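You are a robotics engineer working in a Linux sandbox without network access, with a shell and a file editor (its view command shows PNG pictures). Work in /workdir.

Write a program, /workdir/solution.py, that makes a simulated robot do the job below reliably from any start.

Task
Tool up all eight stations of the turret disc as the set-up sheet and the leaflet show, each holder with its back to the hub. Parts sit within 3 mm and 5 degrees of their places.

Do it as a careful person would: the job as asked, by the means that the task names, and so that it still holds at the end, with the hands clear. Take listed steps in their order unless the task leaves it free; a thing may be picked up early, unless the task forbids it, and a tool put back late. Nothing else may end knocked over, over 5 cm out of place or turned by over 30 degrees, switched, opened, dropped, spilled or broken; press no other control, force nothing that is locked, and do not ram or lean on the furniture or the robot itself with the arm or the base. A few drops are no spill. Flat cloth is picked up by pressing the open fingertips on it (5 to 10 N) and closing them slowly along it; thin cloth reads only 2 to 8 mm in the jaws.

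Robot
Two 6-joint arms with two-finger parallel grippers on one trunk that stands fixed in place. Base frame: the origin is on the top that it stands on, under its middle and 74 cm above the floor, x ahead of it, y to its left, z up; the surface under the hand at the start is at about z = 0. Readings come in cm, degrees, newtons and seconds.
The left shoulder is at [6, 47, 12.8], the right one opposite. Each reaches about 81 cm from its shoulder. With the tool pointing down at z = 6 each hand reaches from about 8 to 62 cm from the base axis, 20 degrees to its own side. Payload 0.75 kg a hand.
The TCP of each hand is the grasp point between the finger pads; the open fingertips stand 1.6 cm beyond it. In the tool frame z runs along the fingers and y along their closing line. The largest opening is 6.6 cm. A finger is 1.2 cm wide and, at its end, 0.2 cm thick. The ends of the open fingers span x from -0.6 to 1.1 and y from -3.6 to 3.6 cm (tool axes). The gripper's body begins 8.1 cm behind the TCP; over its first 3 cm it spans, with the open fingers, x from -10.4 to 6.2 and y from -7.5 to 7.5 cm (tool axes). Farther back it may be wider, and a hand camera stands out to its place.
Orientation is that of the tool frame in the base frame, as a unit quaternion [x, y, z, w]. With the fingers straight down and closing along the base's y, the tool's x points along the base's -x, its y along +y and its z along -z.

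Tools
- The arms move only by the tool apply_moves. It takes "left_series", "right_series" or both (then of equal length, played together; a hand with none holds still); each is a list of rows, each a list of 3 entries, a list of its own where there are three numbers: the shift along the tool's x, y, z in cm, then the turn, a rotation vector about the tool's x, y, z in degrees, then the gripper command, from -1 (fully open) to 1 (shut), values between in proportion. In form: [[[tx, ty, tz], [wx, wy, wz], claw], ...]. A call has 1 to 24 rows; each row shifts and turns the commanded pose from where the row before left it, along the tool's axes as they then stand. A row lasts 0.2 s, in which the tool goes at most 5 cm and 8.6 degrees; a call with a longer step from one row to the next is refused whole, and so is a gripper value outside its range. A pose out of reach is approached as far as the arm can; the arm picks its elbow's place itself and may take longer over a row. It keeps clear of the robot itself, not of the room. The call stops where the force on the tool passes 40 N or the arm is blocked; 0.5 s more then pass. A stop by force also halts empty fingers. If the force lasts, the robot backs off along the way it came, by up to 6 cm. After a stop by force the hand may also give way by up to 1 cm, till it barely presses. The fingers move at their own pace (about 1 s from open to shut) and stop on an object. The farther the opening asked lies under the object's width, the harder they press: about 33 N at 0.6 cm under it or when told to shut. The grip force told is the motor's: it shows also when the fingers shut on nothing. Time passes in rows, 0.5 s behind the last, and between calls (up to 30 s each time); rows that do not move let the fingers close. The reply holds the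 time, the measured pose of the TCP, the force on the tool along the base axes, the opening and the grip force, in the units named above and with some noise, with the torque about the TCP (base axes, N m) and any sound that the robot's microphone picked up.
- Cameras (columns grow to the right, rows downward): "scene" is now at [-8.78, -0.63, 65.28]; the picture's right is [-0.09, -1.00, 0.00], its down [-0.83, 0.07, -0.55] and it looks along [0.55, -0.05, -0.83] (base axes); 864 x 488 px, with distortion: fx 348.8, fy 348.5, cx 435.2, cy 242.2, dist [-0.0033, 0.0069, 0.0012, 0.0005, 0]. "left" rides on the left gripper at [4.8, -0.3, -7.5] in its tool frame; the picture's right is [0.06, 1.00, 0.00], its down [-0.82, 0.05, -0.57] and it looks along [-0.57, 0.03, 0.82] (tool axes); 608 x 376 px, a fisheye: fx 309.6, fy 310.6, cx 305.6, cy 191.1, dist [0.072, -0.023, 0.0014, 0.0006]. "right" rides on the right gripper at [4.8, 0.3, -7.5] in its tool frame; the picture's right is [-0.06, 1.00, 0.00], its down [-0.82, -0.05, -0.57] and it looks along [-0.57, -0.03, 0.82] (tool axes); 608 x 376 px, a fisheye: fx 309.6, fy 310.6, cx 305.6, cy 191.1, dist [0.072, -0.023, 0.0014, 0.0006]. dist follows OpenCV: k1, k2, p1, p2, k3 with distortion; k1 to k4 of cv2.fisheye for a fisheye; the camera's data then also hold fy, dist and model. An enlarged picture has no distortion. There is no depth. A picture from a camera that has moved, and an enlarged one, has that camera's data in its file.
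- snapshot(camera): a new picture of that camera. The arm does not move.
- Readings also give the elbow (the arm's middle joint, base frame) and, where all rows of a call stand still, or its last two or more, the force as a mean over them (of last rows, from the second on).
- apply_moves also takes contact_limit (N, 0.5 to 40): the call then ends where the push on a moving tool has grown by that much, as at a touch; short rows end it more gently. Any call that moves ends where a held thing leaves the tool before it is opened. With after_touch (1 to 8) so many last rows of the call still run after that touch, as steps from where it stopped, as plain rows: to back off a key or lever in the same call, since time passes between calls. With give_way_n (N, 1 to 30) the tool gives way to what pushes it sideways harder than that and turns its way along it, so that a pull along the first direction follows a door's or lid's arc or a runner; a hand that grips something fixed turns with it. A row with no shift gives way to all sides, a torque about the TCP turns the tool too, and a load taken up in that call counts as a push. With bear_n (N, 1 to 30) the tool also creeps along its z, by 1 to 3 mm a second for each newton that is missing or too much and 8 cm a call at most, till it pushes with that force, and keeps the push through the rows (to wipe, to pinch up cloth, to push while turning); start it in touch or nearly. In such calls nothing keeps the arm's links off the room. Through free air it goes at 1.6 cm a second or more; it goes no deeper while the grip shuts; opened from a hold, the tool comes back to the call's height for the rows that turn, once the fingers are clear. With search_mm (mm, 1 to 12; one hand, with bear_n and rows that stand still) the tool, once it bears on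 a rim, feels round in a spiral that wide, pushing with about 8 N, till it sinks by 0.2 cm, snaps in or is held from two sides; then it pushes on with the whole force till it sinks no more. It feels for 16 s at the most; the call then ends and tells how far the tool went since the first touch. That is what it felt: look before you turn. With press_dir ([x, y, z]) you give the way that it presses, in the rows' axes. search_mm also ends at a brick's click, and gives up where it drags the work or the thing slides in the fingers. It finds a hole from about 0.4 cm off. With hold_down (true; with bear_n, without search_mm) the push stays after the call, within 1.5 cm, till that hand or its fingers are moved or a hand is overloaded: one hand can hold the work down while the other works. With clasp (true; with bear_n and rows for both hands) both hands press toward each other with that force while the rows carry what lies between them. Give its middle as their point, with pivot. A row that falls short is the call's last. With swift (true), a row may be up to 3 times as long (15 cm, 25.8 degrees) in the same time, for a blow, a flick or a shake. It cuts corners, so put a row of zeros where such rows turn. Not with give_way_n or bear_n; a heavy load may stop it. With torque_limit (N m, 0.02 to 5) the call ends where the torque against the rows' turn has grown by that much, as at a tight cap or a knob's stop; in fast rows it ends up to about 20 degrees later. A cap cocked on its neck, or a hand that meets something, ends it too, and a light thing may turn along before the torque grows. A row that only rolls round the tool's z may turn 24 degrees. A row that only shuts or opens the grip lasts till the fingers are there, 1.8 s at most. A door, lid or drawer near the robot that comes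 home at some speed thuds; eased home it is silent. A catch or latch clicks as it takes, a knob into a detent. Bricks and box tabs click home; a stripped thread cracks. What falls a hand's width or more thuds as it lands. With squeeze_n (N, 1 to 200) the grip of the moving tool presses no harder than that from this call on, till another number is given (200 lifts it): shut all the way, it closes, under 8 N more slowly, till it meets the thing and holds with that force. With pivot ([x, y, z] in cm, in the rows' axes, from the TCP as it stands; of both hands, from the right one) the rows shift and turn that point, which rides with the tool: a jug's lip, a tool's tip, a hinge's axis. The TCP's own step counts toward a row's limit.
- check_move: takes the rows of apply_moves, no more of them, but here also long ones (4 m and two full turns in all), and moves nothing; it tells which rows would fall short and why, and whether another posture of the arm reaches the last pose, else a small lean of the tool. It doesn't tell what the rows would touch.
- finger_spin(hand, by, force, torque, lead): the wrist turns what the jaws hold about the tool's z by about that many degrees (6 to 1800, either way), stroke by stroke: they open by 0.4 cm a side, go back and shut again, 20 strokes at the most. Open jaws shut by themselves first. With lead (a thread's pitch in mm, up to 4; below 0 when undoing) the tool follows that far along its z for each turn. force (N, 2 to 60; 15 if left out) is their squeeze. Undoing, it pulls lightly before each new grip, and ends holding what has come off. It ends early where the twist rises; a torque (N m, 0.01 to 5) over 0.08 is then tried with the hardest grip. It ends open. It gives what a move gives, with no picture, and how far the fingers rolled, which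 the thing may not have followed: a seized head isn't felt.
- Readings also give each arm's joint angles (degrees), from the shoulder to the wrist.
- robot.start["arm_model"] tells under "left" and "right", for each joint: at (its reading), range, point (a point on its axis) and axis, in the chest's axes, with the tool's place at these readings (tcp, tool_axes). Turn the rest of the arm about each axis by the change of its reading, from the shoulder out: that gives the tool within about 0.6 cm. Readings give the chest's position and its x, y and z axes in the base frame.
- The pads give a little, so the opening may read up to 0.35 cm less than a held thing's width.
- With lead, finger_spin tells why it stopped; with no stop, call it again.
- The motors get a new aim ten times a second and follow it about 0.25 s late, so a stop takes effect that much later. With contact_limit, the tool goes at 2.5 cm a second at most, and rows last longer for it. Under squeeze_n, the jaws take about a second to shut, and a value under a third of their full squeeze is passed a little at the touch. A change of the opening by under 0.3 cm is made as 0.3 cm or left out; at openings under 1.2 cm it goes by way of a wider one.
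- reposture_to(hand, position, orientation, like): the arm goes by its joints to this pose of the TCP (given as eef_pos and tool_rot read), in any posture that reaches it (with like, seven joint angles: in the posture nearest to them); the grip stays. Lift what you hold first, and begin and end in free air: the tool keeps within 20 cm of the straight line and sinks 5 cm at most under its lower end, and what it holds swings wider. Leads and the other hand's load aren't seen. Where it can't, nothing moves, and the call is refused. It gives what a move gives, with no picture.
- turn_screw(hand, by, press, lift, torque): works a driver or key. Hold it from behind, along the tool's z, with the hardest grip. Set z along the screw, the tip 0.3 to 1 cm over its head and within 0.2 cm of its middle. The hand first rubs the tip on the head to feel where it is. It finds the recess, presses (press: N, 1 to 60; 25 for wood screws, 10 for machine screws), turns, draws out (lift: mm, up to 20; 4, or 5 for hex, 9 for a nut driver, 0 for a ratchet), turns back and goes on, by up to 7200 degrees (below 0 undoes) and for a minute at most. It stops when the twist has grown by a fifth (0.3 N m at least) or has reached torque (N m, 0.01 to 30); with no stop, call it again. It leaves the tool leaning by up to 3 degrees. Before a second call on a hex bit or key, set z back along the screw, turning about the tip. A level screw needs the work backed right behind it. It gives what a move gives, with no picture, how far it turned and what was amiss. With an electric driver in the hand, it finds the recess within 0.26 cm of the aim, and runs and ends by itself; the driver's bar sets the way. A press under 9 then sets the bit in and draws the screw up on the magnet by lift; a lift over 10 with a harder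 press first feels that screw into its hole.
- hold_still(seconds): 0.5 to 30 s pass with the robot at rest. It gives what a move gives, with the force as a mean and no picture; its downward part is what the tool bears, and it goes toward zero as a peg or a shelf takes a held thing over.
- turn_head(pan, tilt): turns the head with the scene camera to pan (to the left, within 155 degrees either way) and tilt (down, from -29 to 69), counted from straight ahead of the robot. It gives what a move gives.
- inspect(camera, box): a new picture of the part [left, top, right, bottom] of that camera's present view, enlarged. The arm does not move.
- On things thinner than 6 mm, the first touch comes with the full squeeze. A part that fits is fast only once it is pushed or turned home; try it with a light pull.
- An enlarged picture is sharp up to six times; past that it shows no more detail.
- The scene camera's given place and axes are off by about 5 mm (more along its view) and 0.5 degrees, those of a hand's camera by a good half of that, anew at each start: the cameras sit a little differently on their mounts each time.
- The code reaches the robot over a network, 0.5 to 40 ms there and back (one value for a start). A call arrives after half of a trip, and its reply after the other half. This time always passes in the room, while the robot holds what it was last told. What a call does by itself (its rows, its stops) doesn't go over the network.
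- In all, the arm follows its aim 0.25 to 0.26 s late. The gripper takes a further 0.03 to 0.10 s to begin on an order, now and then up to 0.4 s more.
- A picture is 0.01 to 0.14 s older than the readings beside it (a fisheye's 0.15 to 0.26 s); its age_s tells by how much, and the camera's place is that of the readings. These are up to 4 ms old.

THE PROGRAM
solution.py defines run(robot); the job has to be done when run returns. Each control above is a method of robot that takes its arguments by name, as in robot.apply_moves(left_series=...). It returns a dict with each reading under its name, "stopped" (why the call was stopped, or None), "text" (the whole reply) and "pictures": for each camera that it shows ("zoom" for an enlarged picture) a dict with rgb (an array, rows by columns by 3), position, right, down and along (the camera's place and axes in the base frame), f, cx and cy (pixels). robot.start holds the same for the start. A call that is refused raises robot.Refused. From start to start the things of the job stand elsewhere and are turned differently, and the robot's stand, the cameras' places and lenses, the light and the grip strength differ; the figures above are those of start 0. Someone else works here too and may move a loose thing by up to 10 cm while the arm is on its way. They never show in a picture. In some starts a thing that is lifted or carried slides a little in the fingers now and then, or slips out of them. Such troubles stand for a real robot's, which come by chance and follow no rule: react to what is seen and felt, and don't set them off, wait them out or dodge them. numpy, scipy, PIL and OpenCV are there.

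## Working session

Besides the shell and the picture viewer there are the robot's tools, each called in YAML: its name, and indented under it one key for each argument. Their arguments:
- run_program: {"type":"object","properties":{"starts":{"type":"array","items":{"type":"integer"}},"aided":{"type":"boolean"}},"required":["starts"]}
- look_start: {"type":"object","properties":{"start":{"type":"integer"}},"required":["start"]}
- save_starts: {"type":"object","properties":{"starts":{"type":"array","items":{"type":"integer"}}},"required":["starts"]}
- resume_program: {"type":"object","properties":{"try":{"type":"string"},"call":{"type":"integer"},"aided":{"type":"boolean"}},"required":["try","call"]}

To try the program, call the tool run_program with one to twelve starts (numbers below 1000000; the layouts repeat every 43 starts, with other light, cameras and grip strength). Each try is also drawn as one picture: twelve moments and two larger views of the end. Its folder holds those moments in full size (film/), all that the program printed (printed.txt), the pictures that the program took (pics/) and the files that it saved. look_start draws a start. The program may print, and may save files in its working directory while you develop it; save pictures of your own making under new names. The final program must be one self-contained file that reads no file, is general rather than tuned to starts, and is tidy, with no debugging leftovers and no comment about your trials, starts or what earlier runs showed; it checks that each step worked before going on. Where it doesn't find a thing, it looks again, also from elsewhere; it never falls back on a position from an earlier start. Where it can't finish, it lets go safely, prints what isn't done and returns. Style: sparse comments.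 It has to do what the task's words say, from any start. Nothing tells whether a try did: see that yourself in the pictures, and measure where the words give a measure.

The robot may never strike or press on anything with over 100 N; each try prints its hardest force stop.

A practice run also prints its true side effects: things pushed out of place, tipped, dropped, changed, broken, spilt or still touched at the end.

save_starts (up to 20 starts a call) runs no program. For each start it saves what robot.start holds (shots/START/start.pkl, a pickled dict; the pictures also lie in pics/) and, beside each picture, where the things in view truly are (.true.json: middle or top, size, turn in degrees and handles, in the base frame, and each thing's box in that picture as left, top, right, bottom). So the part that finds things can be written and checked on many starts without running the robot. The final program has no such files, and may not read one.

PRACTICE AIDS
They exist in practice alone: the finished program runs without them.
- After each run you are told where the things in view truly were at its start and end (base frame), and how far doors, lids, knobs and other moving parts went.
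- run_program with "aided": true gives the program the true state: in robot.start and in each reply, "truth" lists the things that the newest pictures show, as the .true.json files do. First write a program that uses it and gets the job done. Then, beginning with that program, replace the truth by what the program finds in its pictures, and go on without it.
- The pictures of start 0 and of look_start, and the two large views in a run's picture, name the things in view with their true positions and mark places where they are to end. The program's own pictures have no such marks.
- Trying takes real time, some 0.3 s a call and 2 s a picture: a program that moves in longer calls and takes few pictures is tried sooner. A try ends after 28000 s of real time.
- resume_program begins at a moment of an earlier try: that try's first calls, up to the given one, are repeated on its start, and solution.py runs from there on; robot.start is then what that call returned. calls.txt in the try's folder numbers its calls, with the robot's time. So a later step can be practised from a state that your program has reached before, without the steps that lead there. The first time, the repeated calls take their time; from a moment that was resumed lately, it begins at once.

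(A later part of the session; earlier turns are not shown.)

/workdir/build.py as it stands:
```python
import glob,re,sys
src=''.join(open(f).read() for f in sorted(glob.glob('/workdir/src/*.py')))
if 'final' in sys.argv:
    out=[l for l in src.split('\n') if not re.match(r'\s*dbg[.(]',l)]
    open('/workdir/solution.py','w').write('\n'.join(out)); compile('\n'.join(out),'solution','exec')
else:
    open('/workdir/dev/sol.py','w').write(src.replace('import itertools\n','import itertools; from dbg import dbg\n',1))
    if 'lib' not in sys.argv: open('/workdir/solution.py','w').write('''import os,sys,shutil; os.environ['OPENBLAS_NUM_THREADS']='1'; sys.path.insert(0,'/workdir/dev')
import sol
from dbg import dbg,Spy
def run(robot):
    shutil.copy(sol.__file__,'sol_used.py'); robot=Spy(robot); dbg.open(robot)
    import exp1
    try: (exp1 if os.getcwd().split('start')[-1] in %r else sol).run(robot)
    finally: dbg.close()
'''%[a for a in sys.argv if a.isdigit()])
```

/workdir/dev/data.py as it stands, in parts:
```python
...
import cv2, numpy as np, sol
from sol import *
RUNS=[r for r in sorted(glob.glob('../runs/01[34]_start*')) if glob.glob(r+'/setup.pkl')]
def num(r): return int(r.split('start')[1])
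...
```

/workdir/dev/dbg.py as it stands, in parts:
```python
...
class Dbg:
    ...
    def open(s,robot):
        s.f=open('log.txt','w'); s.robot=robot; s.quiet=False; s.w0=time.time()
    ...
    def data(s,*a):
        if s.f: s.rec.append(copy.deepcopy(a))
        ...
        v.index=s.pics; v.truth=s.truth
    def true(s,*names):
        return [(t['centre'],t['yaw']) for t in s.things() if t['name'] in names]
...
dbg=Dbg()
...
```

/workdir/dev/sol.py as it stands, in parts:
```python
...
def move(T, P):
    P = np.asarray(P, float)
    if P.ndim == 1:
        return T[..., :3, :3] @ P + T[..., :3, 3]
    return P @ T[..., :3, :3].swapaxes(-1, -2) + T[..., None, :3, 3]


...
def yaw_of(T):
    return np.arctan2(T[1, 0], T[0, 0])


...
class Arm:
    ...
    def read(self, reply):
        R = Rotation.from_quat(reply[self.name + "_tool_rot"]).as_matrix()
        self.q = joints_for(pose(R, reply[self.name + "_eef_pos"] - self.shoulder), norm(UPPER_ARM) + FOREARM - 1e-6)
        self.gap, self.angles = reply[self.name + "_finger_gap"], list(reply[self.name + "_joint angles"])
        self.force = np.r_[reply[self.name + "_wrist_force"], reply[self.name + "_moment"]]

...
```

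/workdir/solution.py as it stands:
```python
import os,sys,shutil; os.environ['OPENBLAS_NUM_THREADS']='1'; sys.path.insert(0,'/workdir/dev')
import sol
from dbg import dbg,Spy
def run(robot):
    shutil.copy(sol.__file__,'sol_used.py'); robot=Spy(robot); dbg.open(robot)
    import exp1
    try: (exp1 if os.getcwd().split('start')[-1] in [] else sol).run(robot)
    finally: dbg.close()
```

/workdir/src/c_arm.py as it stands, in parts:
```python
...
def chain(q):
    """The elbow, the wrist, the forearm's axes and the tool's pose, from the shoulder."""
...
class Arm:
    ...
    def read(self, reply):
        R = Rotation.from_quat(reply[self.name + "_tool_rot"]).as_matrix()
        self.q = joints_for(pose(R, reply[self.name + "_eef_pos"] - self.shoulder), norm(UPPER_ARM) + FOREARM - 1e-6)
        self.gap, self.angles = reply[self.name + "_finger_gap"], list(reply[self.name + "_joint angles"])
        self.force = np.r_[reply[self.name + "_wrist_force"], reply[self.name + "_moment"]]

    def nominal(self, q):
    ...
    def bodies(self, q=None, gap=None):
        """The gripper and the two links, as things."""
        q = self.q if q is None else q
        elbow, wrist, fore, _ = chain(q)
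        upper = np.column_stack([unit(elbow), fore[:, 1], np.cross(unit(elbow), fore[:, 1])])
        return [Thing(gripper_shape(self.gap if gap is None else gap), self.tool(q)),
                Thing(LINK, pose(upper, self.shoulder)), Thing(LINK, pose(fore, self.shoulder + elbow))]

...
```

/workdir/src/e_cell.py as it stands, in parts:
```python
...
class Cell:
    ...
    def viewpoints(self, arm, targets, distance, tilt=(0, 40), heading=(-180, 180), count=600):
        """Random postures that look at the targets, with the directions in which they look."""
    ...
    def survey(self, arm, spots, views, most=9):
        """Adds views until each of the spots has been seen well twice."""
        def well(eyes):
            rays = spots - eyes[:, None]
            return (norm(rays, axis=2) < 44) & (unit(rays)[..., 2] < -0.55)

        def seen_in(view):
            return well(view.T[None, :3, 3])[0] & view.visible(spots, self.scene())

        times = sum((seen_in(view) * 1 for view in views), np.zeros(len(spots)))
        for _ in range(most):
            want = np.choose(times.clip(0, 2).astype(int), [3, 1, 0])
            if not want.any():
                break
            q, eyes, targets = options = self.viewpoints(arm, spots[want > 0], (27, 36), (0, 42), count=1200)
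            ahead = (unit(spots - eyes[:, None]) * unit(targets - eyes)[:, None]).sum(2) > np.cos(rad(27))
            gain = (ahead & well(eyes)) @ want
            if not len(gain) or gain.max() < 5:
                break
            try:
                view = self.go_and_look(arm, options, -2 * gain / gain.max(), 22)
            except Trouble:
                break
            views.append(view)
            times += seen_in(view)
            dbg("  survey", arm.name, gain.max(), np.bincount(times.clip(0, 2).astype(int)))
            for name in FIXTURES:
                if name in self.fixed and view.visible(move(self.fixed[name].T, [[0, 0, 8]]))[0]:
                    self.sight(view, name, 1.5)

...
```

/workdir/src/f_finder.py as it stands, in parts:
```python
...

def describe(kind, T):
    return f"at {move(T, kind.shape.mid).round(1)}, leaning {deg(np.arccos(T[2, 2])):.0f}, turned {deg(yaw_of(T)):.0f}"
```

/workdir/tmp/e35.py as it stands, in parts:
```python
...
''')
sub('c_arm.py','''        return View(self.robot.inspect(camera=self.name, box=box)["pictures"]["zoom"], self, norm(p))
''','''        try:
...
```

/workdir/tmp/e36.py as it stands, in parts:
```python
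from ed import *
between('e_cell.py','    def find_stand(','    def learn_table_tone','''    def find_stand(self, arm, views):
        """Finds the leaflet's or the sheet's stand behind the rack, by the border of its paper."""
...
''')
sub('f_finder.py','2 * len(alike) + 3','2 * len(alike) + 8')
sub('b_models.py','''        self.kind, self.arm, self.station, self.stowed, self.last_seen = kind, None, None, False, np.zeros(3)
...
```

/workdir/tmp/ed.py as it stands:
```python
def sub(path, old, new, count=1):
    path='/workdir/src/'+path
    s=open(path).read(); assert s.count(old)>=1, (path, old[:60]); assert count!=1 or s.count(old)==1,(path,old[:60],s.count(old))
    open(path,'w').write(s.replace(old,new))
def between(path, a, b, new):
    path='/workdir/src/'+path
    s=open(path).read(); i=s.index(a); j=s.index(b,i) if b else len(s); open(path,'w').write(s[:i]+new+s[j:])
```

run_program:
  starts: [81,82,84,85,44,46,74,73,48,129]
  aided: true

```text
start 81: the program ran to its end; ended at 1080 s after 837 calls; force stops 0; side effects: none; picture: runs/036_start81/film.png
truly, at the start (base frame, cm): black turning holder middle [18.6, 29.7, 1.8], turned -159.0 degrees; black turning holder middle [35.0, 23.0, 3.6], turned -90.0 degrees; black turning holder middle [51.2, 24.4, 1.8], turned -40.0 degrees; silver boring holder middle [28.0, 34.1, 3.9], turned -90.0 degrees; silver boring holder middle [35.0, 34.1, 3.9], turned -90.0 degrees; silver boring holder middle [50.7, 32.7, 3.3], turned -101.0 degrees; red station stopper middle [28.5, -14.1, 2.4], turned 43.0 degrees; red station stopper middle [47.2, -13.6, 2.4], turned -40.0 degrees; brass sleeve middle [26.1, -27.5, 1.9], turned 172.0 degrees; brass sleeve middle [25.9, -32.9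, 1.9], turned -22.0 degrees; gold spot drill middle [30.5, -34.0, 4.3], turned -90.0 degrees; long reamer middle [37.5, -34.0, 6.2], turned -90.0 degrees; thick black drill middle [37.5, -40.0, 5.7], turned -90.0 degrees; set-up sheet middle [66.4, -20.6, 13.3], turned -88.0 degrees; leaflet middle [66.6, 28.1, 13.3], turned -87.0 degrees
truly, at the end (base frame, cm): black turning holder middle [25.6, 0.0, 7.0], turned 180.0 degrees; black turning holder middle [45.1, 8.1, 7.0], turned 45.0 degrees; black turning holder middle [45.0, -8.0, 7.0], turned -44.0 degrees; silver boring holder middle [30.1, -6.9, 7.3], turned -135.0 degrees; silver boring holder middle [46.8, 0.0, 7.3], turned 0.0 degrees; silver boring holder middle [30.1, 6.9, 7.3], turned 136.0 degrees; red station stopper middle [37.0, -9.4, 6.4], turned 97.0 degrees; brass sleeve middle [30.2, 6.8, 9.9], turned -131.0 degrees; brass sleeve middle [30.1, -6.8, 9.9], turned -78.0 degrees; gold spot drill middle [30.1, -6.9, 11.5], turned -121.0 degrees; long reamer middle [30.2, 6.8, 13.4], turned -46.0 degrees; thick black drill middle [46.7, -0.1, 12.9], turned 169.0 degrees
All eight stations are tooled up.

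start 82: the program ran to its end; ended at 1030 s after 797 calls; force stops 0; side effects: none; picture: runs/036_start82/film.png
truly, at the start (base frame, cm): black turning holder middle [12.4, 28.9, 1.8], turned 106.0 degrees; black turning holder middle [30.0, 18.0, 3.6], turned -90.0 degrees; black turning holder middle [45.8, 24.9, 1.3], turned 2.0 degrees; silver boring holder middle [14.4, 9.0, 3.3], turned 10.0 degrees; silver boring holder middle [30.0, 29.1, 3.9], turned -90.0 degrees; silver boring holder middle [45.2, 16.3, 3.3], turned -165.0 degrees; red station stopper middle [42.6, -27.9, 2.4], turned 168.0 degrees; red station stopper middle [43.6, -50.6, 2.4], turned 112.0 degrees; brass sleeve middle [37.3, -20.4, 1.9], turned -171.0 degrees; brass sleeve middle [31.5, -19.9, 1.9], turned -28.0 degrees; gold spot drill middle [25.5, -39.0, 4.3], turned -90.0 degrees; long reamer middle [32.5, -39.0, 6.2], turned -90.0 degrees; thick black drill middle [32.5, -45.0, 5.7], turned -90.0 degrees; set-up sheet middle [57.9, -26.7, 13.3], turned -93.0 degrees; leaflet middle [61.2, 21.4, 13.3], turned -92.0 degrees
truly, at the end (base frame, cm): black turning holder middle [20.6, -5.0, 7.0], turned 180.0 degrees; black turning holder middle [40.1, 3.0, 7.0], turned 45.0 degrees; black turning holder middle [40.0, -13.1, 7.0], turned -45.0 degrees; silver boring holder middle [25.1, -11.9, 7.3], turned -135.0 degrees; silver boring holder middle [41.8, -5.0, 7.3], turned 1.0 degrees; silver boring holder middle [25.1, 1.9, 7.3], turned 135.0 degrees; red station stopper middle [32.0, 4.4, 6.4], turned 91.0 degrees; red station stopper middle [32.0, -14.4, 6.4], turned -98.0 degrees; brass sleeve middle [25.1, -11.8, 9.9], turned -20.0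 degrees; brass sleeve middle [25.2, 1.8, 9.9], turned 16.0 degrees; gold spot drill middle [25.1, -11.8, 11.5], turned 120.0 degrees; long reamer middle [25.2, 1.8, 13.4], turned 164.0 degrees; thick black drill middle [41.7, -5.0, 12.9], turned -121.0 degrees
All eight stations are tooled up.

start 84: the program ran to its end; ended at 978 s after 778 calls; force stops 0; side effects: none; picture: runs/036_start84/film.png
truly, at the start (base frame, cm): black turning holder middle [5.2, 29.7, 1.8], turned 176.0 degrees; black turning holder middle [30.0, 28.0, 3.6], turned -90.0 degrees; black turning holder middle [37.0, 28.0, 3.6], turned -90.0 degrees; silver boring holder middle [23.0, 39.1, 3.9], turned -90.0 degrees; silver boring holder middle [30.0, 39.1, 3.9], turned -90.0 degrees; silver boring holder middle [45.4, 35.6, 3.3], turned 140.0 degrees; red station stopper middle [35.3, -46.1, 2.4], turned 175.0 degrees; red station stopper middle [41.3, -16.8, 2.4], turned 160.0 degrees; brass sleeve middle [14.8, 1.5, 1.9], turned 122.0 degrees; brass sleeve middle [17.4, -14.1, 1.9], turned 42.0 degrees; gold spot drill middle [25.5, -29.0, 4.3], turned -90.0 degrees; long reamer middle [32.5, -29.0, 6.2], turned -90.0 degrees; thick black drill middle [32.5, -35.0, 5.7], turned -90.0 degrees; set-up sheet middle [60.4, -19.6, 13.3], turned -92.0 degrees; leaflet middle [62.5, 32.0, 13.3], turned -89.0 degrees
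truly, at the end (base frame, cm): black turning holder middle [40.0, -3.0, 7.0], turned -45.0 degrees; black turning holder middle [20.6, 5.0, 7.0], turned -180.0 degrees; black turning holder middle [40.0, 13.1, 7.0], turned 45.0 degrees; silver boring holder middle [25.0, -2.0, 7.3], turned -135.0 degrees; silver boring holder middle [41.8, 5.0, 7.3], turned 0.0 degrees; silver boring holder middle [25.1, 12.0, 7.3], turned 135.0 degrees; red station stopper middle [32.0, -4.4, 6.4], turned -34.0 degrees; red station stopper middle [32.0, 14.4, 6.4], turned 54.0 degrees; brass sleeve middle [25.2, -1.9, 9.9], turned -119.0 degrees; brass sleeve middle [25.2, 11.9, 9.9], turned 10.0 degrees; gold spot drill middle [25.2, -1.9, 11.5], turned 121.0 degrees; long reamer middle [25.2, 11.9, 13.4], turned 74.0 degrees; thick black drill middle [41.7, 5.0, 12.9], turned 0.0 degrees
All eight stations are tooled up.

start 85: the program ran to its end; ended at 925 s after 762 calls; force stops 0; side effects: none; picture: runs/036_start85/film.png
truly, at the start (base frame, cm): black turning holder middle [19.5, 20.9, 1.8], turned -33.0 degrees; black turning holder middle [38.1, 40.6, 1.3], turned 179.0 degrees; black turning holder middle [49.8, 37.8, 1.8], turned -10.0 degrees; silver boring holder middle [28.0, 34.1, 3.9], turned -90.0 degrees; silver boring holder middle [35.0, 34.1, 3.9], turned -90.0 degrees; silver boring holder middle [50.4, 23.2, 3.3], turned -122.0 degrees; red station stopper middle [40.6, -14.8, 2.4], turned 103.0 degrees; red station stopper middle [46.6, -36.7, 2.4], turned 1.0 degrees; brass sleeve middle [47.0, -23.9, 1.9], turned -170.0 degrees; brass sleeve middle [26.1, -25.2, 1.9], turned 73.0 degrees; gold spot drill middle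 [30.5, -34.0, 4.3], turned -90.0 degrees; long reamer middle [37.5, -34.0, 6.2], turned -90.0 degrees; thick black drill middle [37.5, -40.0, 5.7], turned -90.0 degrees; set-up sheet middle [65.0, -25.3, 13.3], turned -87.0 degrees; leaflet middle [66.2, 29.6, 13.3], turned -89.0 degrees
truly, at the end (base frame, cm): black turning holder middle [45.0, 8.1, 7.0], turned 46.0 degrees; black turning holder middle [45.1, -8.1, 7.0], turned -45.0 degrees; black turning holder middle [25.6, 0.0, 7.0], turned 180.0 degrees; silver boring holder middle [30.1, -7.0, 7.3], turned -135.0 degrees; silver boring holder middle [46.8, 0.0, 7.3], turned -1.0 degrees; silver boring holder middle [30.0, 6.9, 7.3], turned 135.0 degrees; red station stopper middle [37.0, 9.4, 6.4], turned 104.0 degrees; red station stopper middle [37.0, -9.4, 6.4], turned -13.0 degrees; brass sleeve middle [30.2, -6.9, 9.9], turned -156.0 degrees; brass sleeve middle [30.1, 6.8, 9.9], turned 134.0 degrees; gold spot drill middle [30.2, -6.9, 11.5], turned -150.0 degrees; long reamer middle [30.1, 6.8, 13.4], turned -15.0 degrees; thick black drill middle [46.7, 0.0, 12.9], turned -31.0 degrees
All eight stations are tooled up.

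start 44: the program ran to its end; ended at 967 s after 756 calls; force stops 0; side effects: none; picture: runs/036_start44/film.png
truly, at the start (base frame, cm): black turning holder middle [19.0, 33.5, 1.8], turned -25.0 degrees; black turning holder middle [35.0, 23.0, 3.6], turned -90.0 degrees; black turning holder middle [51.1, 38.1, 1.8], turned 158.0 degrees; silver boring holder middle [28.0, 34.1, 3.9], turned -90.0 degrees; silver boring holder middle [35.0, 34.1, 3.9], turned -90.0 degrees; silver boring holder middle [42.0, 34.1, 3.9], turned -90.0 degrees; red station stopper middle [23.0, -18.0, 2.4], turned 113.0 degrees; red station stopper middle [39.0, -17.3, 2.4], turned -29.0 degrees; brass sleeve middle [47.1, -30.5, 1.9], turned 132.0 degrees; brass sleeve middle [30.5, -15.0, 1.9], turned -41.0 degrees; gold spot drill middle [30.5, -34.0, 4.3], turned -90.0 degrees; long reamer middle [37.5, -34.0, 6.2], turned -90.0 degrees; thick black drill middle [37.5, -40.0, 5.7], turned -90.0 degrees; set-up sheet middle [61.4, -24.3, 13.3], turned -92.0 degrees; leaflet middle [66.3, 26.1, 13.3], turned -89.0 degrees
truly, at the end (base frame, cm): black turning holder middle [45.0, -8.1, 7.0], turned -45.0 degrees; black turning holder middle [45.0, 8.1, 7.0], turned 45.0 degrees; black turning holder middle [25.6, 0.0, 7.0], turned -180.0 degrees; silver boring holder middle [30.1, -6.9, 7.3], turned -135.0 degrees; silver boring holder middle [46.8, 0.0, 7.3], turned 0.0 degrees; silver boring holder middle [30.1, 6.9, 7.3], turned 135.0 degrees; red station stopper middle [37.0, 9.4, 6.4], turned 101.0 degrees; red station stopper middle [37.0, -9.4, 6.4], turned 166.0 degrees; brass sleeve middle [30.1, 6.9, 9.9], turned -77.0 degrees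; brass sleeve middle [30.1, -6.9, 9.9], turned 32.0 degrees; gold spot drill middle [30.2, -6.9, 11.5], turned 90.0 degrees; long reamer middle [30.2, 6.9, 13.4], turned -104.0 degrees; thick black drill middle [46.8, 0.0, 12.9], turned -148.0 degrees
All eight stations are tooled up.

start 46: the program ran to its end; ended at 983 s after 767 calls; force stops 0; side effects: none; picture: runs/036_start46/film.png
truly, at the start (base frame, cm): black turning holder middle [11.5, 14.3, 1.8], turned 152.0 degrees; black turning holder middle [35.0, 18.0, 3.6], turned -90.0 degrees; black turning holder middle [38.0, 42.6, 1.3], turned 67.0 degrees; silver boring holder middle [28.0, 29.1, 3.9], turned -90.0 degrees; silver boring holder middle [35.0, 29.1, 3.9], turned -90.0 degrees; silver boring holder middle [42.0, 29.1, 3.9], turned -90.0 degrees; red station stopper middle [49.3, -32.9, 2.4], turned 135.0 degrees; red station stopper middle [35.6, -51.4, 2.4], turned 83.0 degrees; brass sleeve middle [17.0, -37.2, 1.9], turned 60.0 degrees; brass sleeve middle [16.0, -15.7, 1.9], turned 69.0 degrees; gold spot drill middle [30.5, -39.0, 4.3], turned -90.0 degrees; long reamer middle [37.5, -39.0, 6.2], turned -90.0 degrees; thick black drill middle [37.5, -45.0, 5.7], turned -90.0 degrees; leaflet middle [59.9, 19.1, 13.3], turned -86.0 degrees; set-up sheet middle [65.6, -26.8, 13.3], turned -95.0 degrees
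truly, at the end (base frame, cm): black turning holder middle [45.0, -13.1, 7.0], turned -45.0 degrees; black turning holder middle [45.1, 3.1, 7.0], turned 45.0 degrees; black turning holder middle [25.6, -5.0, 7.0], turned 180.0 degrees; silver boring holder middle [46.8, -5.0, 7.3], turned 0.0 degrees; silver boring holder middle [30.1, -12.0, 7.3], turned -135.0 degrees; silver boring holder middle [30.1, 1.9, 7.3], turned 135.0 degrees; red station stopper middle [37.0, -14.4, 6.4], turned -119.0 degrees; red station stopper middle [37.0, 4.4, 6.4], turned 98.0 degrees; brass sleeve middle [30.2, -11.9, 9.9], turned -60.0 degrees; brass sleeve middle [30.2, 1.9, 9.9], turned -142.0 degrees; gold spot drill middle [30.2, -11.9, 11.5], turned 14.0 degrees; long reamer middle [30.1, 1.9, 13.4], turned 75.0 degrees; thick black drill middle [46.7, -5.1, 12.9], turned -135.0 degrees
All eight stations are tooled up.

start 74: the program ran to its end; ended at 1128 s after 890 calls; force stops 0; side effects: none; picture: runs/036_start74/film.png
truly, at the start (base frame, cm): black turning holder middle [5.4, 30.4, 1.8], turned -101.0 degrees; black turning holder middle [30.0, 23.0, 3.6], turned -90.0 degrees; black turning holder middle [33.2, 15.8, 1.3], turned 167.0 degrees; silver boring holder middle [23.0, 34.1, 3.9], turned -90.0 degrees; silver boring holder middle [30.0, 34.1, 3.9], turned -90.0 degrees; silver boring holder middle [45.5, 23.5, 3.3], turned -156.0 degrees; red station stopper middle [16.0, -16.1, 2.4], turned -33.0 degrees; red station stopper middle [17.2, -35.3, 2.4], turned -58.0 degrees; brass sleeve middle [17.7, -8.0, 1.9], turned -42.0 degrees; brass sleeve middle [42.0, -40.6, 1.9], turned -74.0 degrees; gold spot drill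 middle [25.5, -34.0, 4.3], turned -90.0 degrees; long reamer middle [32.5, -34.0, 6.2], turned -90.0 degrees; thick black drill middle [32.5, -40.0, 5.7], turned -90.0 degrees; set-up sheet middle [57.6, -23.3, 13.3], turned -91.0 degrees; leaflet middle [60.6, 22.8, 13.3], turned -92.0 degrees
truly, at the end (base frame, cm): black turning holder middle [40.0, -8.1, 7.0], turned -45.0 degrees; black turning holder middle [40.1, 8.1, 7.0], turned 45.0 degrees; black turning holder middle [20.6, 0.0, 7.0], turned 180.0 degrees; silver boring holder middle [25.1, -6.9, 7.3], turned -135.0 degrees; silver boring holder middle [41.8, 0.0, 7.3], turned 0.0 degrees; silver boring holder middle [25.1, 6.9, 7.3], turned 136.0 degrees; red station stopper middle [32.0, 9.4, 6.4], turned -63.0 degrees; red station stopper middle [32.0, -9.4, 6.4], turned 138.0 degrees; brass sleeve middle [25.2, -6.8, 9.9], turned 61.0 degrees; brass sleeve middle [25.1, 6.9, 9.9], turned -73.0 degrees; gold spot drill middle [25.2, -6.8, 11.5], turned -14.0 degrees; long reamer middle [25.2, 6.9, 13.4], turned -120.0 degrees; thick black drill middle [41.7, 0.0, 12.9], turned 1.0 degrees
All eight stations are tooled up.

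start 73: the program ran to its end; ended at 908 s after 736 calls; force stops 0; side effects: none; picture: runs/036_start73/film.png
truly, at the start (base frame, cm): black turning holder middle [18.5, 32.3, 2.8], turned 8.0 degrees; black turning holder middle [30.0, 28.0, 3.6], turned -90.0 degrees; black turning holder middle [46.8, 36.6, 1.8], turned 82.0 degrees; silver boring holder middle [23.0, 39.1, 3.9], turned -90.0 degrees; silver boring holder middle [30.0, 39.1, 3.9], turned -90.0 degrees; silver boring holder middle [44.0, 18.7, 3.3], turned 170.0 degrees; red station stopper middle [40.9, -34.5, 2.4], turned -114.0 degrees; red station stopper middle [13.4, -19.2, 2.4], turned -113.0 degrees; brass sleeve middle [45.3, -27.9, 1.9], turned 33.0 degrees; brass sleeve middle [41.5, -19.4, 1.9], turned -18.0 degrees; gold spot drill middle [25.5, -29.0, 4.3], turned -90.0 degrees; long reamer middle [32.5, -29.0, 6.2], turned -90.0 degrees; thick black drill middle [32.5, -35.0, 5.7], turned -90.0 degrees; set-up sheet middle [60.3, -21.7, 13.3], turned -86.0 degrees
truly, at the end (base frame, cm): black turning holder middle [40.1, 13.0, 7.0], turned 45.0 degrees; black turning holder middle [40.1, -3.1, 7.0], turned -45.0 degrees; black turning holder middle [20.6, 5.0, 7.0], turned 180.0 degrees; silver boring holder middle [41.8, 5.0, 7.3], turned 0.0 degrees; silver boring holder middle [25.1, -1.9, 7.3], turned -135.0 degrees; silver boring holder middle [25.1, 11.9, 7.3], turned 135.0 degrees; red station stopper middle [32.0, -4.4, 6.4], turned 156.0 degrees; red station stopper middle [32.0, 14.4, 6.4], turned -146.0 degrees; brass sleeve middle [25.2, -1.9, 9.9], turned 47.0 degrees; gold spot drill middle [25.2, -1.9, 11.5], turned 74.0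 degrees; long reamer middle [25.2, 11.9, 13.4], turned 75.0 degrees; thick black drill middle [41.6, 4.9, 12.9], turned 90.0 degrees; leaflet middle [59.8, 36.0, 13.3], turned -86.0 degrees
All eight stations are tooled up.

start 48: the program ran to its end; ended at 957 s after 778 calls; force stops 0; side effects: none; picture: runs/036_start48/film.png
truly, at the start (base frame, cm): black turning holder middle [31.8, 52.1, 1.8], turned 126.0 degrees; black turning holder middle [35.0, 23.0, 3.6], turned -90.0 degrees; black turning holder middle [49.1, 30.6, 1.8], turned -86.0 degrees; silver boring holder middle [6.2, 26.4, 3.3], turned 58.0 degrees; silver boring holder middle [35.0, 34.1, 3.9], turned -90.0 degrees; silver boring holder middle [42.0, 34.1, 3.9], turned -90.0 degrees; red station stopper middle [16.8, -17.4, 2.4], turned -125.0 degrees; red station stopper middle [24.1, -14.6, 2.4], turned -2.0 degrees; brass sleeve middle [50.6, 15.1, 1.9], turned 174.0 degrees; brass sleeve middle [21.6, -27.4, 1.9], turned -67.0 degrees; gold spot drill middle [30.5, -34.0, 4.3], turned -90.0 degrees; long reamer middle [37.5, -34.0, 6.2], turned -90.0 degrees; thick black drill middle [37.5, -40.0, 5.7], turned -90.0 degrees; set-up sheet middle [60.9, -23.8, 13.3], turned -89.0 degrees; leaflet middle [67.0, 23.4, 13.3], turned -92.0 degrees
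truly, at the end (base frame, cm): black turning holder middle [45.1, 8.0, 7.0], turned 44.0 degrees; black turning holder middle [25.6, 0.0, 7.0], turned 180.0 degrees; black turning holder middle [45.0, -8.1, 7.0], turned -45.0 degrees; silver boring holder middle [30.1, -6.9, 7.3], turned -135.0 degrees; silver boring holder middle [46.8, 0.0, 7.3], turned 0.0 degrees; silver boring holder middle [30.1, 7.0, 7.3], turned 136.0 degrees; red station stopper middle [37.0, 9.4, 6.4], turned -130.0 degrees; red station stopper middle [37.0, -9.4, 6.4], turned 162.0 degrees; brass sleeve middle [30.2, 6.9, 9.9], turned 69.0 degrees; brass sleeve middle [30.2, -6.8, 9.9], turned -115.0 degrees; gold spot drill middle [30.2, -6.8, 11.5], turned 82.0 degrees; long reamer middle [30.2, 6.9, 13.4], turned 76.0 degrees; thick black drill middle [46.7, 0.0, 12.9], turned -90.0 degrees
All eight stations are tooled up.

start 129: the program ran to its end; ended at 914 s after 748 calls; force stops 0; side effects: none; picture: runs/036_start129/film.png
truly, at the start (base frame, cm): black turning holder middle [7.6, 22.1, 1.8], turned -159.0 degrees; black turning holder middle [30.0, 18.0, 3.6], turned -90.0 degrees; black turning holder middle [45.4, 26.8, 1.3], turned -84.0 degrees; silver boring holder middle [8.1, 33.1, 3.3], turned -87.0 degrees; silver boring holder middle [30.0, 29.1, 3.9], turned -90.0 degrees; silver boring holder middle [37.0, 29.1, 3.9], turned -90.0 degrees; red station stopper middle [28.9, -56.4, 2.4], turned 138.0 degrees; red station stopper middle [39.8, -35.0, 2.4], turned 64.0 degrees; brass sleeve middle [4.5, -19.8, 1.9], turned -5.0 degrees; brass sleeve middle [14.0, -26.9, 1.9], turned 56.0 degrees; gold spot drill middle [25.5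, -39.0, 4.3], turned -90.0 degrees; long reamer middle [32.5, -39.0, 6.2], turned -90.0 degrees; thick black drill middle [32.5, -45.0, 5.7], turned -90.0 degrees; set-up sheet middle [57.6, -27.5, 13.3], turned -96.0 degrees; leaflet middle [61.4, 25.2, 13.3], turned -93.0 degrees
truly, at the end (base frame, cm): black turning holder middle [40.1, -13.0, 7.0], turned -45.0 degrees; black turning holder middle [40.0, 3.1, 7.0], turned 45.0 degrees; black turning holder middle [20.6, -5.0, 7.0], turned -180.0 degrees; silver boring holder middle [25.1, 1.9, 7.3], turned 135.0 degrees; silver boring holder middle [41.8, -5.0, 7.3], turned 0.0 degrees; silver boring holder middle [25.1, -11.9, 7.3], turned -135.0 degrees; red station stopper middle [32.0, 4.4, 6.4], turned 163.0 degrees; red station stopper middle [32.0, -14.4, 6.4], turned -132.0 degrees; brass sleeve middle [25.2, 1.8, 9.9], turned -8.0 degrees; brass sleeve middle [25.2, -11.8, 9.9], turned 39.0 degrees; gold spot drill middle [25.2, -11.9, 11.5], turned -150.0 degrees; long reamer middle [25.2, 1.8, 13.4], turned 74.0 degrees; thick black drill middle [41.7, -5.0, 12.9], turned 150.0 degrees; set-up sheet middle [57.6, -27.5, 13.3], turned -96.0 degrees
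All eight stations are tooled up.
```

```bash
cd /workdir; tmp/sm 036 | grep -v "narrow way.* [345] [34].0\|end:"; cp -r src tmp/src_036; python3 build.py final; wc solution.py; awk 'length>120' solution.py; grep -n "dbg" solution.py
```

```text
== 036_start129 All eight stations are tooled up.
== 036_start44 All eight stations are tooled up.
== 036_start46 All eight stations are tooled up.
== 036_start48 All eight stations are tooled up.
== 036_start73 All eight stations are tooled up.
== 036_start74 All eight stations are tooled up.
[273 c192 p45] TROUBLE the left arm stopped: stopped in row 16 (left hand): the held thing left the tool; the commanded pose is now the measured one 
[320 c220 p51] TROUBLE the BLK is not where it was 
[428 c295 p70] TROUBLE the left arm stopped: stopped in row 8 (left hand): the held thing left the tool; the commanded pose is now the measured one 
== 036_start81 All eight stations are tooled up.
[225 c140 p35] TROUBLE the left arm stopped: stopped in row 5 (left hand): the held thing left the tool; the commanded pose is now the measured one 
== 036_start82 All eight stations are tooled up.
== 036_start84 All eight stations are tooled up.
== 036_start85 All eight stations are tooled up.
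  2181  13471 108142 solution.py
```

View /workdir/runs/036_start73/film.png

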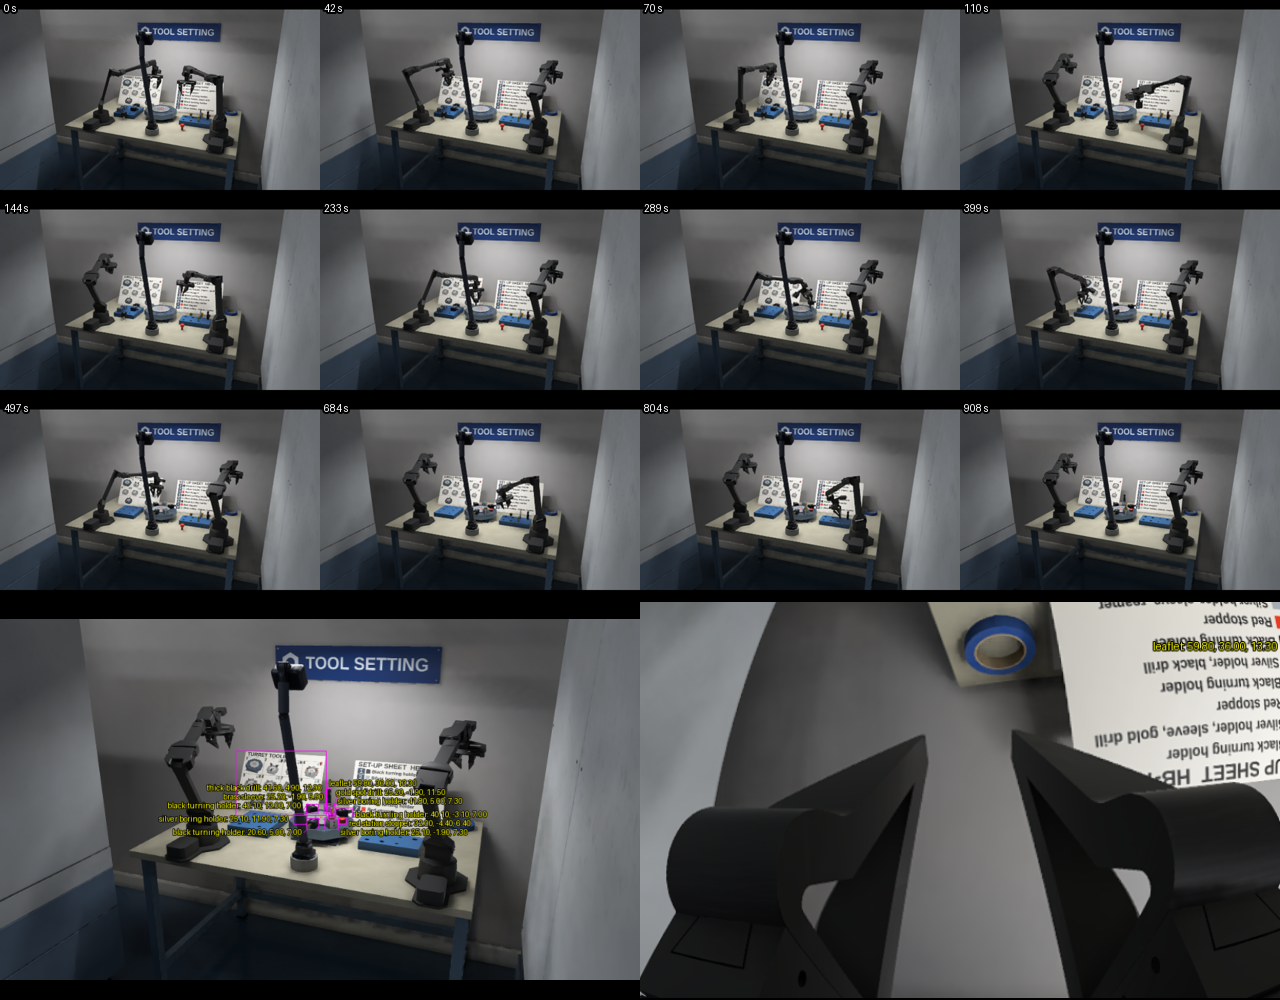

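```bash
cd /workdir && for r in 035_start71 035_start75 036_start74 036_start81; do echo == $r; tmp/lg $r 'PLAN\|TROUBLE\|grip\|see held\|heard\|found\|see loose' 165 | awk '/left the tool/{for(i=3;i>=1;i--)print a[(NR-i)%9]; print substr($0,1,70); n=3; next} n>0{print; n--} {a[NR%9]=$0}'; done
```

```text
== 035_start71
[281 c196 p45] grip 3.56 3.57 [0.08 -0.13 0.04] [0.27 0.34 0.32] d[0.08 -0.1 -0.02][-0.3 0.1 0.3] [1.4 1.6 6.2 0.16 0.2 -0.22]
[291 c206 p46] see held 0.79 133 d[-0.02 0.03 0.16][-0.6 1.9 0.] 0.3 true black [42.0, 18.0, 7.9] y-89.0 t1
[291 c206 p46] PLAN BLK 4 at [41.7 17.8 7.7], ln 0, yaw -89 cost 5.5 left > right w1.2 lean44 c0.2
[294 c208 p46] TROUBLE the left arm stopped: stopped in row 5 (left ha
[306 c224 p50] found BLK 45 at [39.4 17.6 5.2], ln 90, yaw -90
[306 c224 p50] PLAN BLK 4 at [39.4 17.6 5.2], ln 90, yaw -90 cost 6.4 left w4.4 lean15 c2.1 > right w3.6 lean71 c0.5
[327 c228 p51] see loose 0.71 156 30.5 d[0.05 0.05 0.01][-0.1 -0.1 0.2] true black [39.8, 17.7, 5.4] y-90.0 t90
[844 c653 p111] PLAN brass sleeve 2 at [43.4 -55.6 1.8], ln 0, yaw 0 cost 2.1 right w2.7 lean0 c0.6
[852 c657 p112] see loose 0.7 116 15.2 d[0.03 0.08 -0.03][0.5 0. -0.] true brass [43.4, -55.6, 1.9] y54.0 t0
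[859 c664 p112] grip 2.7 2.59 [0.04 0.04 0.25] [0.05 0.02 0.21] d[-0.09 -0.04 -0.26][-0.1 0.1 -0.2] [-1.1 0.4 3.2 0.13 0.08 -0.01]
[865 c668 p112] TROUBLE the right arm stopped: stopped in row 6 (right
[873 c681 p115] found brass sleeve 19 at [47. -57.5 1.2], ln 83, yaw -30
[873 c681 p115] PLAN brass sleeve 2 at [18. -17.7 1.9], ln 0, yaw -0 cost 2.1 right w2.7 lean0 c0.6
[882 c685 p116] see loose 0.62 118 13.5 d[-0.03 0.01 0.04][-0. 0.3 -0.] true brass [18.1, -17.3, 1.9] y-130.0 t0
== 035_start75
[275 c188 p42] grip 3.56 3.56 [-0.07 -0.07 -0.02] [-0.09 0.16 0.12] d[0.04 0.06 -0.08][-0.2 -0. -0.2] [2.3 -0.5 7.6 -0.16 0.34 -0.13]
[284 c197 p43] see held 0.74 119 d[-0.02 0.03 -0.03][-0.1 -0.2 0.1] 1.7 true black [29.9, 28.1, 8.0] y-90.0 t0
[284 c197 p43] PLAN BLK 1 at [29.8 28.1 7.9], ln 2, yaw -90 cost 0.1 left
[287 c199 p43] TROUBLE the left arm stopped: stopped in row 6 (left ha
[303 c221 p49] found BLK 41 at [32.3 22.6 1.7], ln 90, yaw 149
[303 c221 p49] PLAN BLK 4 at [22.9 28. 3.6], ln 1, yaw -89 cost 2.0 left w3.6 lean29 c0.9
[329 c225 p50] see loose 0.78 155 31.8 d[0.01 -0.02 0.04][-0.1 -0.2 -0.] true black [23.0, 28.0, 3.6] y-90.0 t0
== 036_start74
[268 c190 p45] PLAN BLK 1 at [4.9 30.3 6.5], ln 89, yaw -100 cost 4.0 left > right w3.6 lean96 c0.4
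[273 c192 p45] NOTE apply_moves heard: thud
heard: thud
[273 c192 p45] TROUBLE the left arm stopped: stopped in row 16 (left h
[293 c214 p50] found BLK 57 at [8. 11.4 1.4], ln 90, yaw -74
[293 c214 p50] PLAN BLK 1 at [8. 11.4 1.4], ln 90, yaw -74 cost 6.4 left w4.4 lean30 c2.2 > right w3.6 lean95 c0.6
[320 c220 p51] see loose 0.19 88 -6.1 d[2.54 -0.94 -0.01][-0. 0.1 6.2] true black [13.7, 11.6, 1.8] y-75.0 t90
[386 c281 p69] PLAN BLK 4 at [13.4 11.7 1.7], ln 90, yaw -75 cost 6.4 left w4.4 lean15 c2.1 > right w3.6 lean78 c0.5
[418 c287 p70] see loose 0.71 150 27.5 d[0. -0.02 -0.01][0.6 -0.5 -0.] true black [13.7, 11.6, 1.8] y-75.0 t90
[425 c294 p70] grip 4.36 4.37 [0.04 -0.12 0.] [0.26 -0. -0.15] d[-0.04 -0.13 0.01][-0.1 -0. 0.2] [-0.7 2.7 5.5 -0.23 -0.16 0.06]
[428 c295 p70] TROUBLE the left arm stopped: stopped in row 8 (left ha
[440 c311 p74] found BLK 39 at [12.6 11.6 1.7], ln 90, yaw -90
[440 c311 p74] PLAN BLK 4 at [12.6 11.6 1.7], ln 90, yaw -90 cost 6.5 left w4.4 lean15 c2.1 > right w3.6 lean78 c0.6
[456 c315 p75] see loose 0.7 149 28.4 d[-0.05 0.05 -0.05][-0.1 -0.7 0.1] true black [12.8, 11.5, 1.8] y-90.0 t90
== 036_start81
[174 c122 p34] PLAN BLK 1 at [35.8 22.7 3.5], ln 1, yaw -91 cost 1.4 left w3.6 lean15 c0.7
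[209 c126 p35] see loose 0.71 139 29.3 d[0.04 -0.02 0.04][0.4 0.3 0.1] true black [35.0, 23.0, 3.6] y-90.0 t0
[216 c133 p35] grip 3.56 3.58 [0.05 0. 0.04] [-0.15 -0. 0.09] d[-0.01 0.16 -0.16][0.3 0.2 0.2] [-0.9 0.2 3. -0.02 0.12 -0.01]
[225 c140 p35] TROUBLE the left arm stopped: stopped in row 5 (left ha
[242 c162 p41] found BLK 46 at [40.8 17.3 1.7], ln 90, yaw 132
[242 c162 p41] PLAN BLK 1 at [19.6 29.8 1.7], ln 90, yaw -159 cost 6.8 left w4.4 lean1 c2.2 > right w3.6 lean44 c0.4
[276 c166 p42] see loose 0.62 190 30.7 d[0.12 -0.12 -0.02][-1.5 0.1 -0.3] true black [18.6, 29.7, 1.8] y-159.0 t90
```

```bash
cd /workdir && cat > tmp/unused.py <<'EOF'
import ast,collections
src=open('/workdir/solution.py').read(); t=ast.parse(src)
loads=collections.Counter(); attrs=collections.Counter()
for n in ast.walk(t):
    if isinstance(n,ast.Name) and isinstance(n.ctx,ast.Load): loads[n.id]+=1
    if isinstance(n,ast.Attribute) and isinstance(n.ctx,ast.Load): attrs[n.attr]+=1
for n in ast.walk(t):
    if isinstance(n,(ast.FunctionDef,ast.ClassDef)) and not loads[n.name]+attrs[n.name] and not n.name.startswith('__'): print('unused def',n.name)
    if isinstance(n,ast.Attribute) and isinstance(n.ctx,ast.Store) and not attrs[n.attr]: print('unused attr',n.attr,n.lineno)
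    if isinstance(n,ast.FunctionDef):
        L={x.id for x in ast.walk(n) if isinstance(x,ast.Name) and isinstance(x.ctx,ast.Load)}
        for x in ast.walk(n):
            if isinstance(x,ast.Name) and isinstance(x.ctx,ast.Store) and x.id not in L and x.id!='_': print('unused local',n.name,x.id)
        for a in n.args.args:
            if a.arg not in L and a.arg!='self': print('unused arg',n.name,a.arg)
for n in t.body:
    for x in ast.walk(n) if isinstance(n,ast.Assign) else []:
        if isinstance(x,ast.Name) and isinstance(x.ctx,ast.Store) and not loads[x.id]: print('unused global',x.id)
    if isinstance(n,(ast.Import,ast.ImportFrom)):
        for a in n.names:
            if not loads[a.asname or a.name]: print('unused import',a.name)
EOF
python3 tmp/unused.py; grep -n "#" solution.py | grep -v "# ------" | cut -c1-170
```

```text
unused def describe
unused local bodies wrist
unused local survey q
unused attr force 606
21:SETBACKS = (Trouble, ValueError, ArithmeticError, cv2.error)  # the last three: a fit or a picture that fails
90:FAR = 3.0  # clearances are not told apart beyond this
323:# A part's frame lies on its axis where it sits on its seat, with z up and x to its front.
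387:WIDE, MEDIUM, NARROW = 1.7, 1.2, 0.9  # by how much the jaws open beyond the part
473:# The set-up sheet's stations, in the order of the leaflet's steps.
500:TABLE_GIVE = 0.2  # the fingertips may come this much nearer to the table than to other things
585:    # The error model: joint offsets, joint flex under load, the base's shift, the camera's shift and turn.
801:        self.grain = max(1, self.f / distance / 15)  # tolerances in pixels grow by this in close views
868:            # Two edges that nearly coincide would both claim the same line in the picture: the nearer one stays.
984:ROOM = 2.0  # kept on the way between places
986:# A fixture's pose as seen from an arm's camera, with the root of that measurement's weight.
1370:SURE = 7.0  # the least worth of a match that is believed
1427:            votes = np.maximum(2 * votes, 0.5 * votes) if kind.is_drill else votes  # drills are thin, and they mirror
1504:HOVER = 1.5  # of a shank's end over its hole
1505:TIGHT = 0.12  # the least room for a hand at a part
1509:# A part at T in the arm's grip, which is that one of its kind's grasps. The hand comes with that opening, and
1510:# turned from the grip by the skew: the closing jaws then square the part up.
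1513:# From the first hold the part goes to the meeting, if there is one, or else into one of the goal's places.
1861:        if kind.is_drill:  # its tilt hardly shows from its own hand, so it counts as unchanged
1963:        # From the shoulder's side: stretched out and loaded, that joint can sink but hardly rise.
```

```bash
cd /workdir/tmp && cat > e37.py <<'EOF'
from ed import *
import re,glob
between('f_finder.py','\n\ndef describe(',None,'')
for f in glob.glob('/workdir/src/*.py'):
    s=open(f).read(); open(f,'w').write(re.sub(r'(?<![\w.])describe\(','dbg.describe(',s))
sub('c_arm.py','''        self.force = np.r_[reply[self.name + "_wrist_force"], reply[self.name + "_moment"]]
''','''        dbg.force(self, reply)
''')
sub('c_arm.py','elbow, wrist, fore, _ = chain(q)\n        upper = np.column_stack','elbow, _, fore, _ = chain(q)\n        upper = np.column_stack')
sub('e_cell.py','q, eyes, targets = options = self.viewpoints(arm, spots','_, eyes, targets = options = self.viewpoints(arm, spots')
s=open('/workdir/dev/dbg.py').read()
s=s.replace("    def true(s,","""    def force(s,arm,reply): arm.force=np.r_[reply[arm.name+"_wrist_force"],reply[arm.name+"_moment"]]
    def describe(s,kind,T):
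        import sol
        return f"at {sol.move(T, kind.shape.mid).round(1)}, leaning {np.degrees(np.arccos(T[2, 2].clip(-1,1))):.0f}, turned {np.degrees(sol.yaw_of(T)):.0f}"
    def true(s,""")
open('/workdir/dev/dbg.py','w').write(s)
s=open('/workdir/dev/data.py').read(); open('/workdir/dev/data.py','w').write(s.replace('from sol import *','from sol import *\ndescribe=dbg.describe'))
EOF
python3 e37.py; cd ..; tail -c 300 src/f_finder.py; python3 build.py lib; python3 build.py final; python3 tmp/unused.py; grep -n -B3 -A3 "choosing grasps" solution.py; python3 -c "
import time;t=time.time();import solution;print(time.time()-t)"
```

```text
 in self.blobs(hue, centre, spans, 2 * len(alike) + 10) if alike else []:
                matches += [self.match(kind, place) for kind in dict.fromkeys(alike)]
        return found + self.accept(matches, wanted, SURE)


def best_match(matches):
    return max(matches, key=lambda match: match.worth)
1494-    return max(matches, key=lambda match: match.worth)
1495-
1496-
1497:# ---------------------------------------------------------------- choosing grasps
1498-
1499-HOVER = 1.5  # of a shank's end over its hole
1500-TIGHT = 0.12  # the least room for a hand at a part
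0.4612259864807129
```

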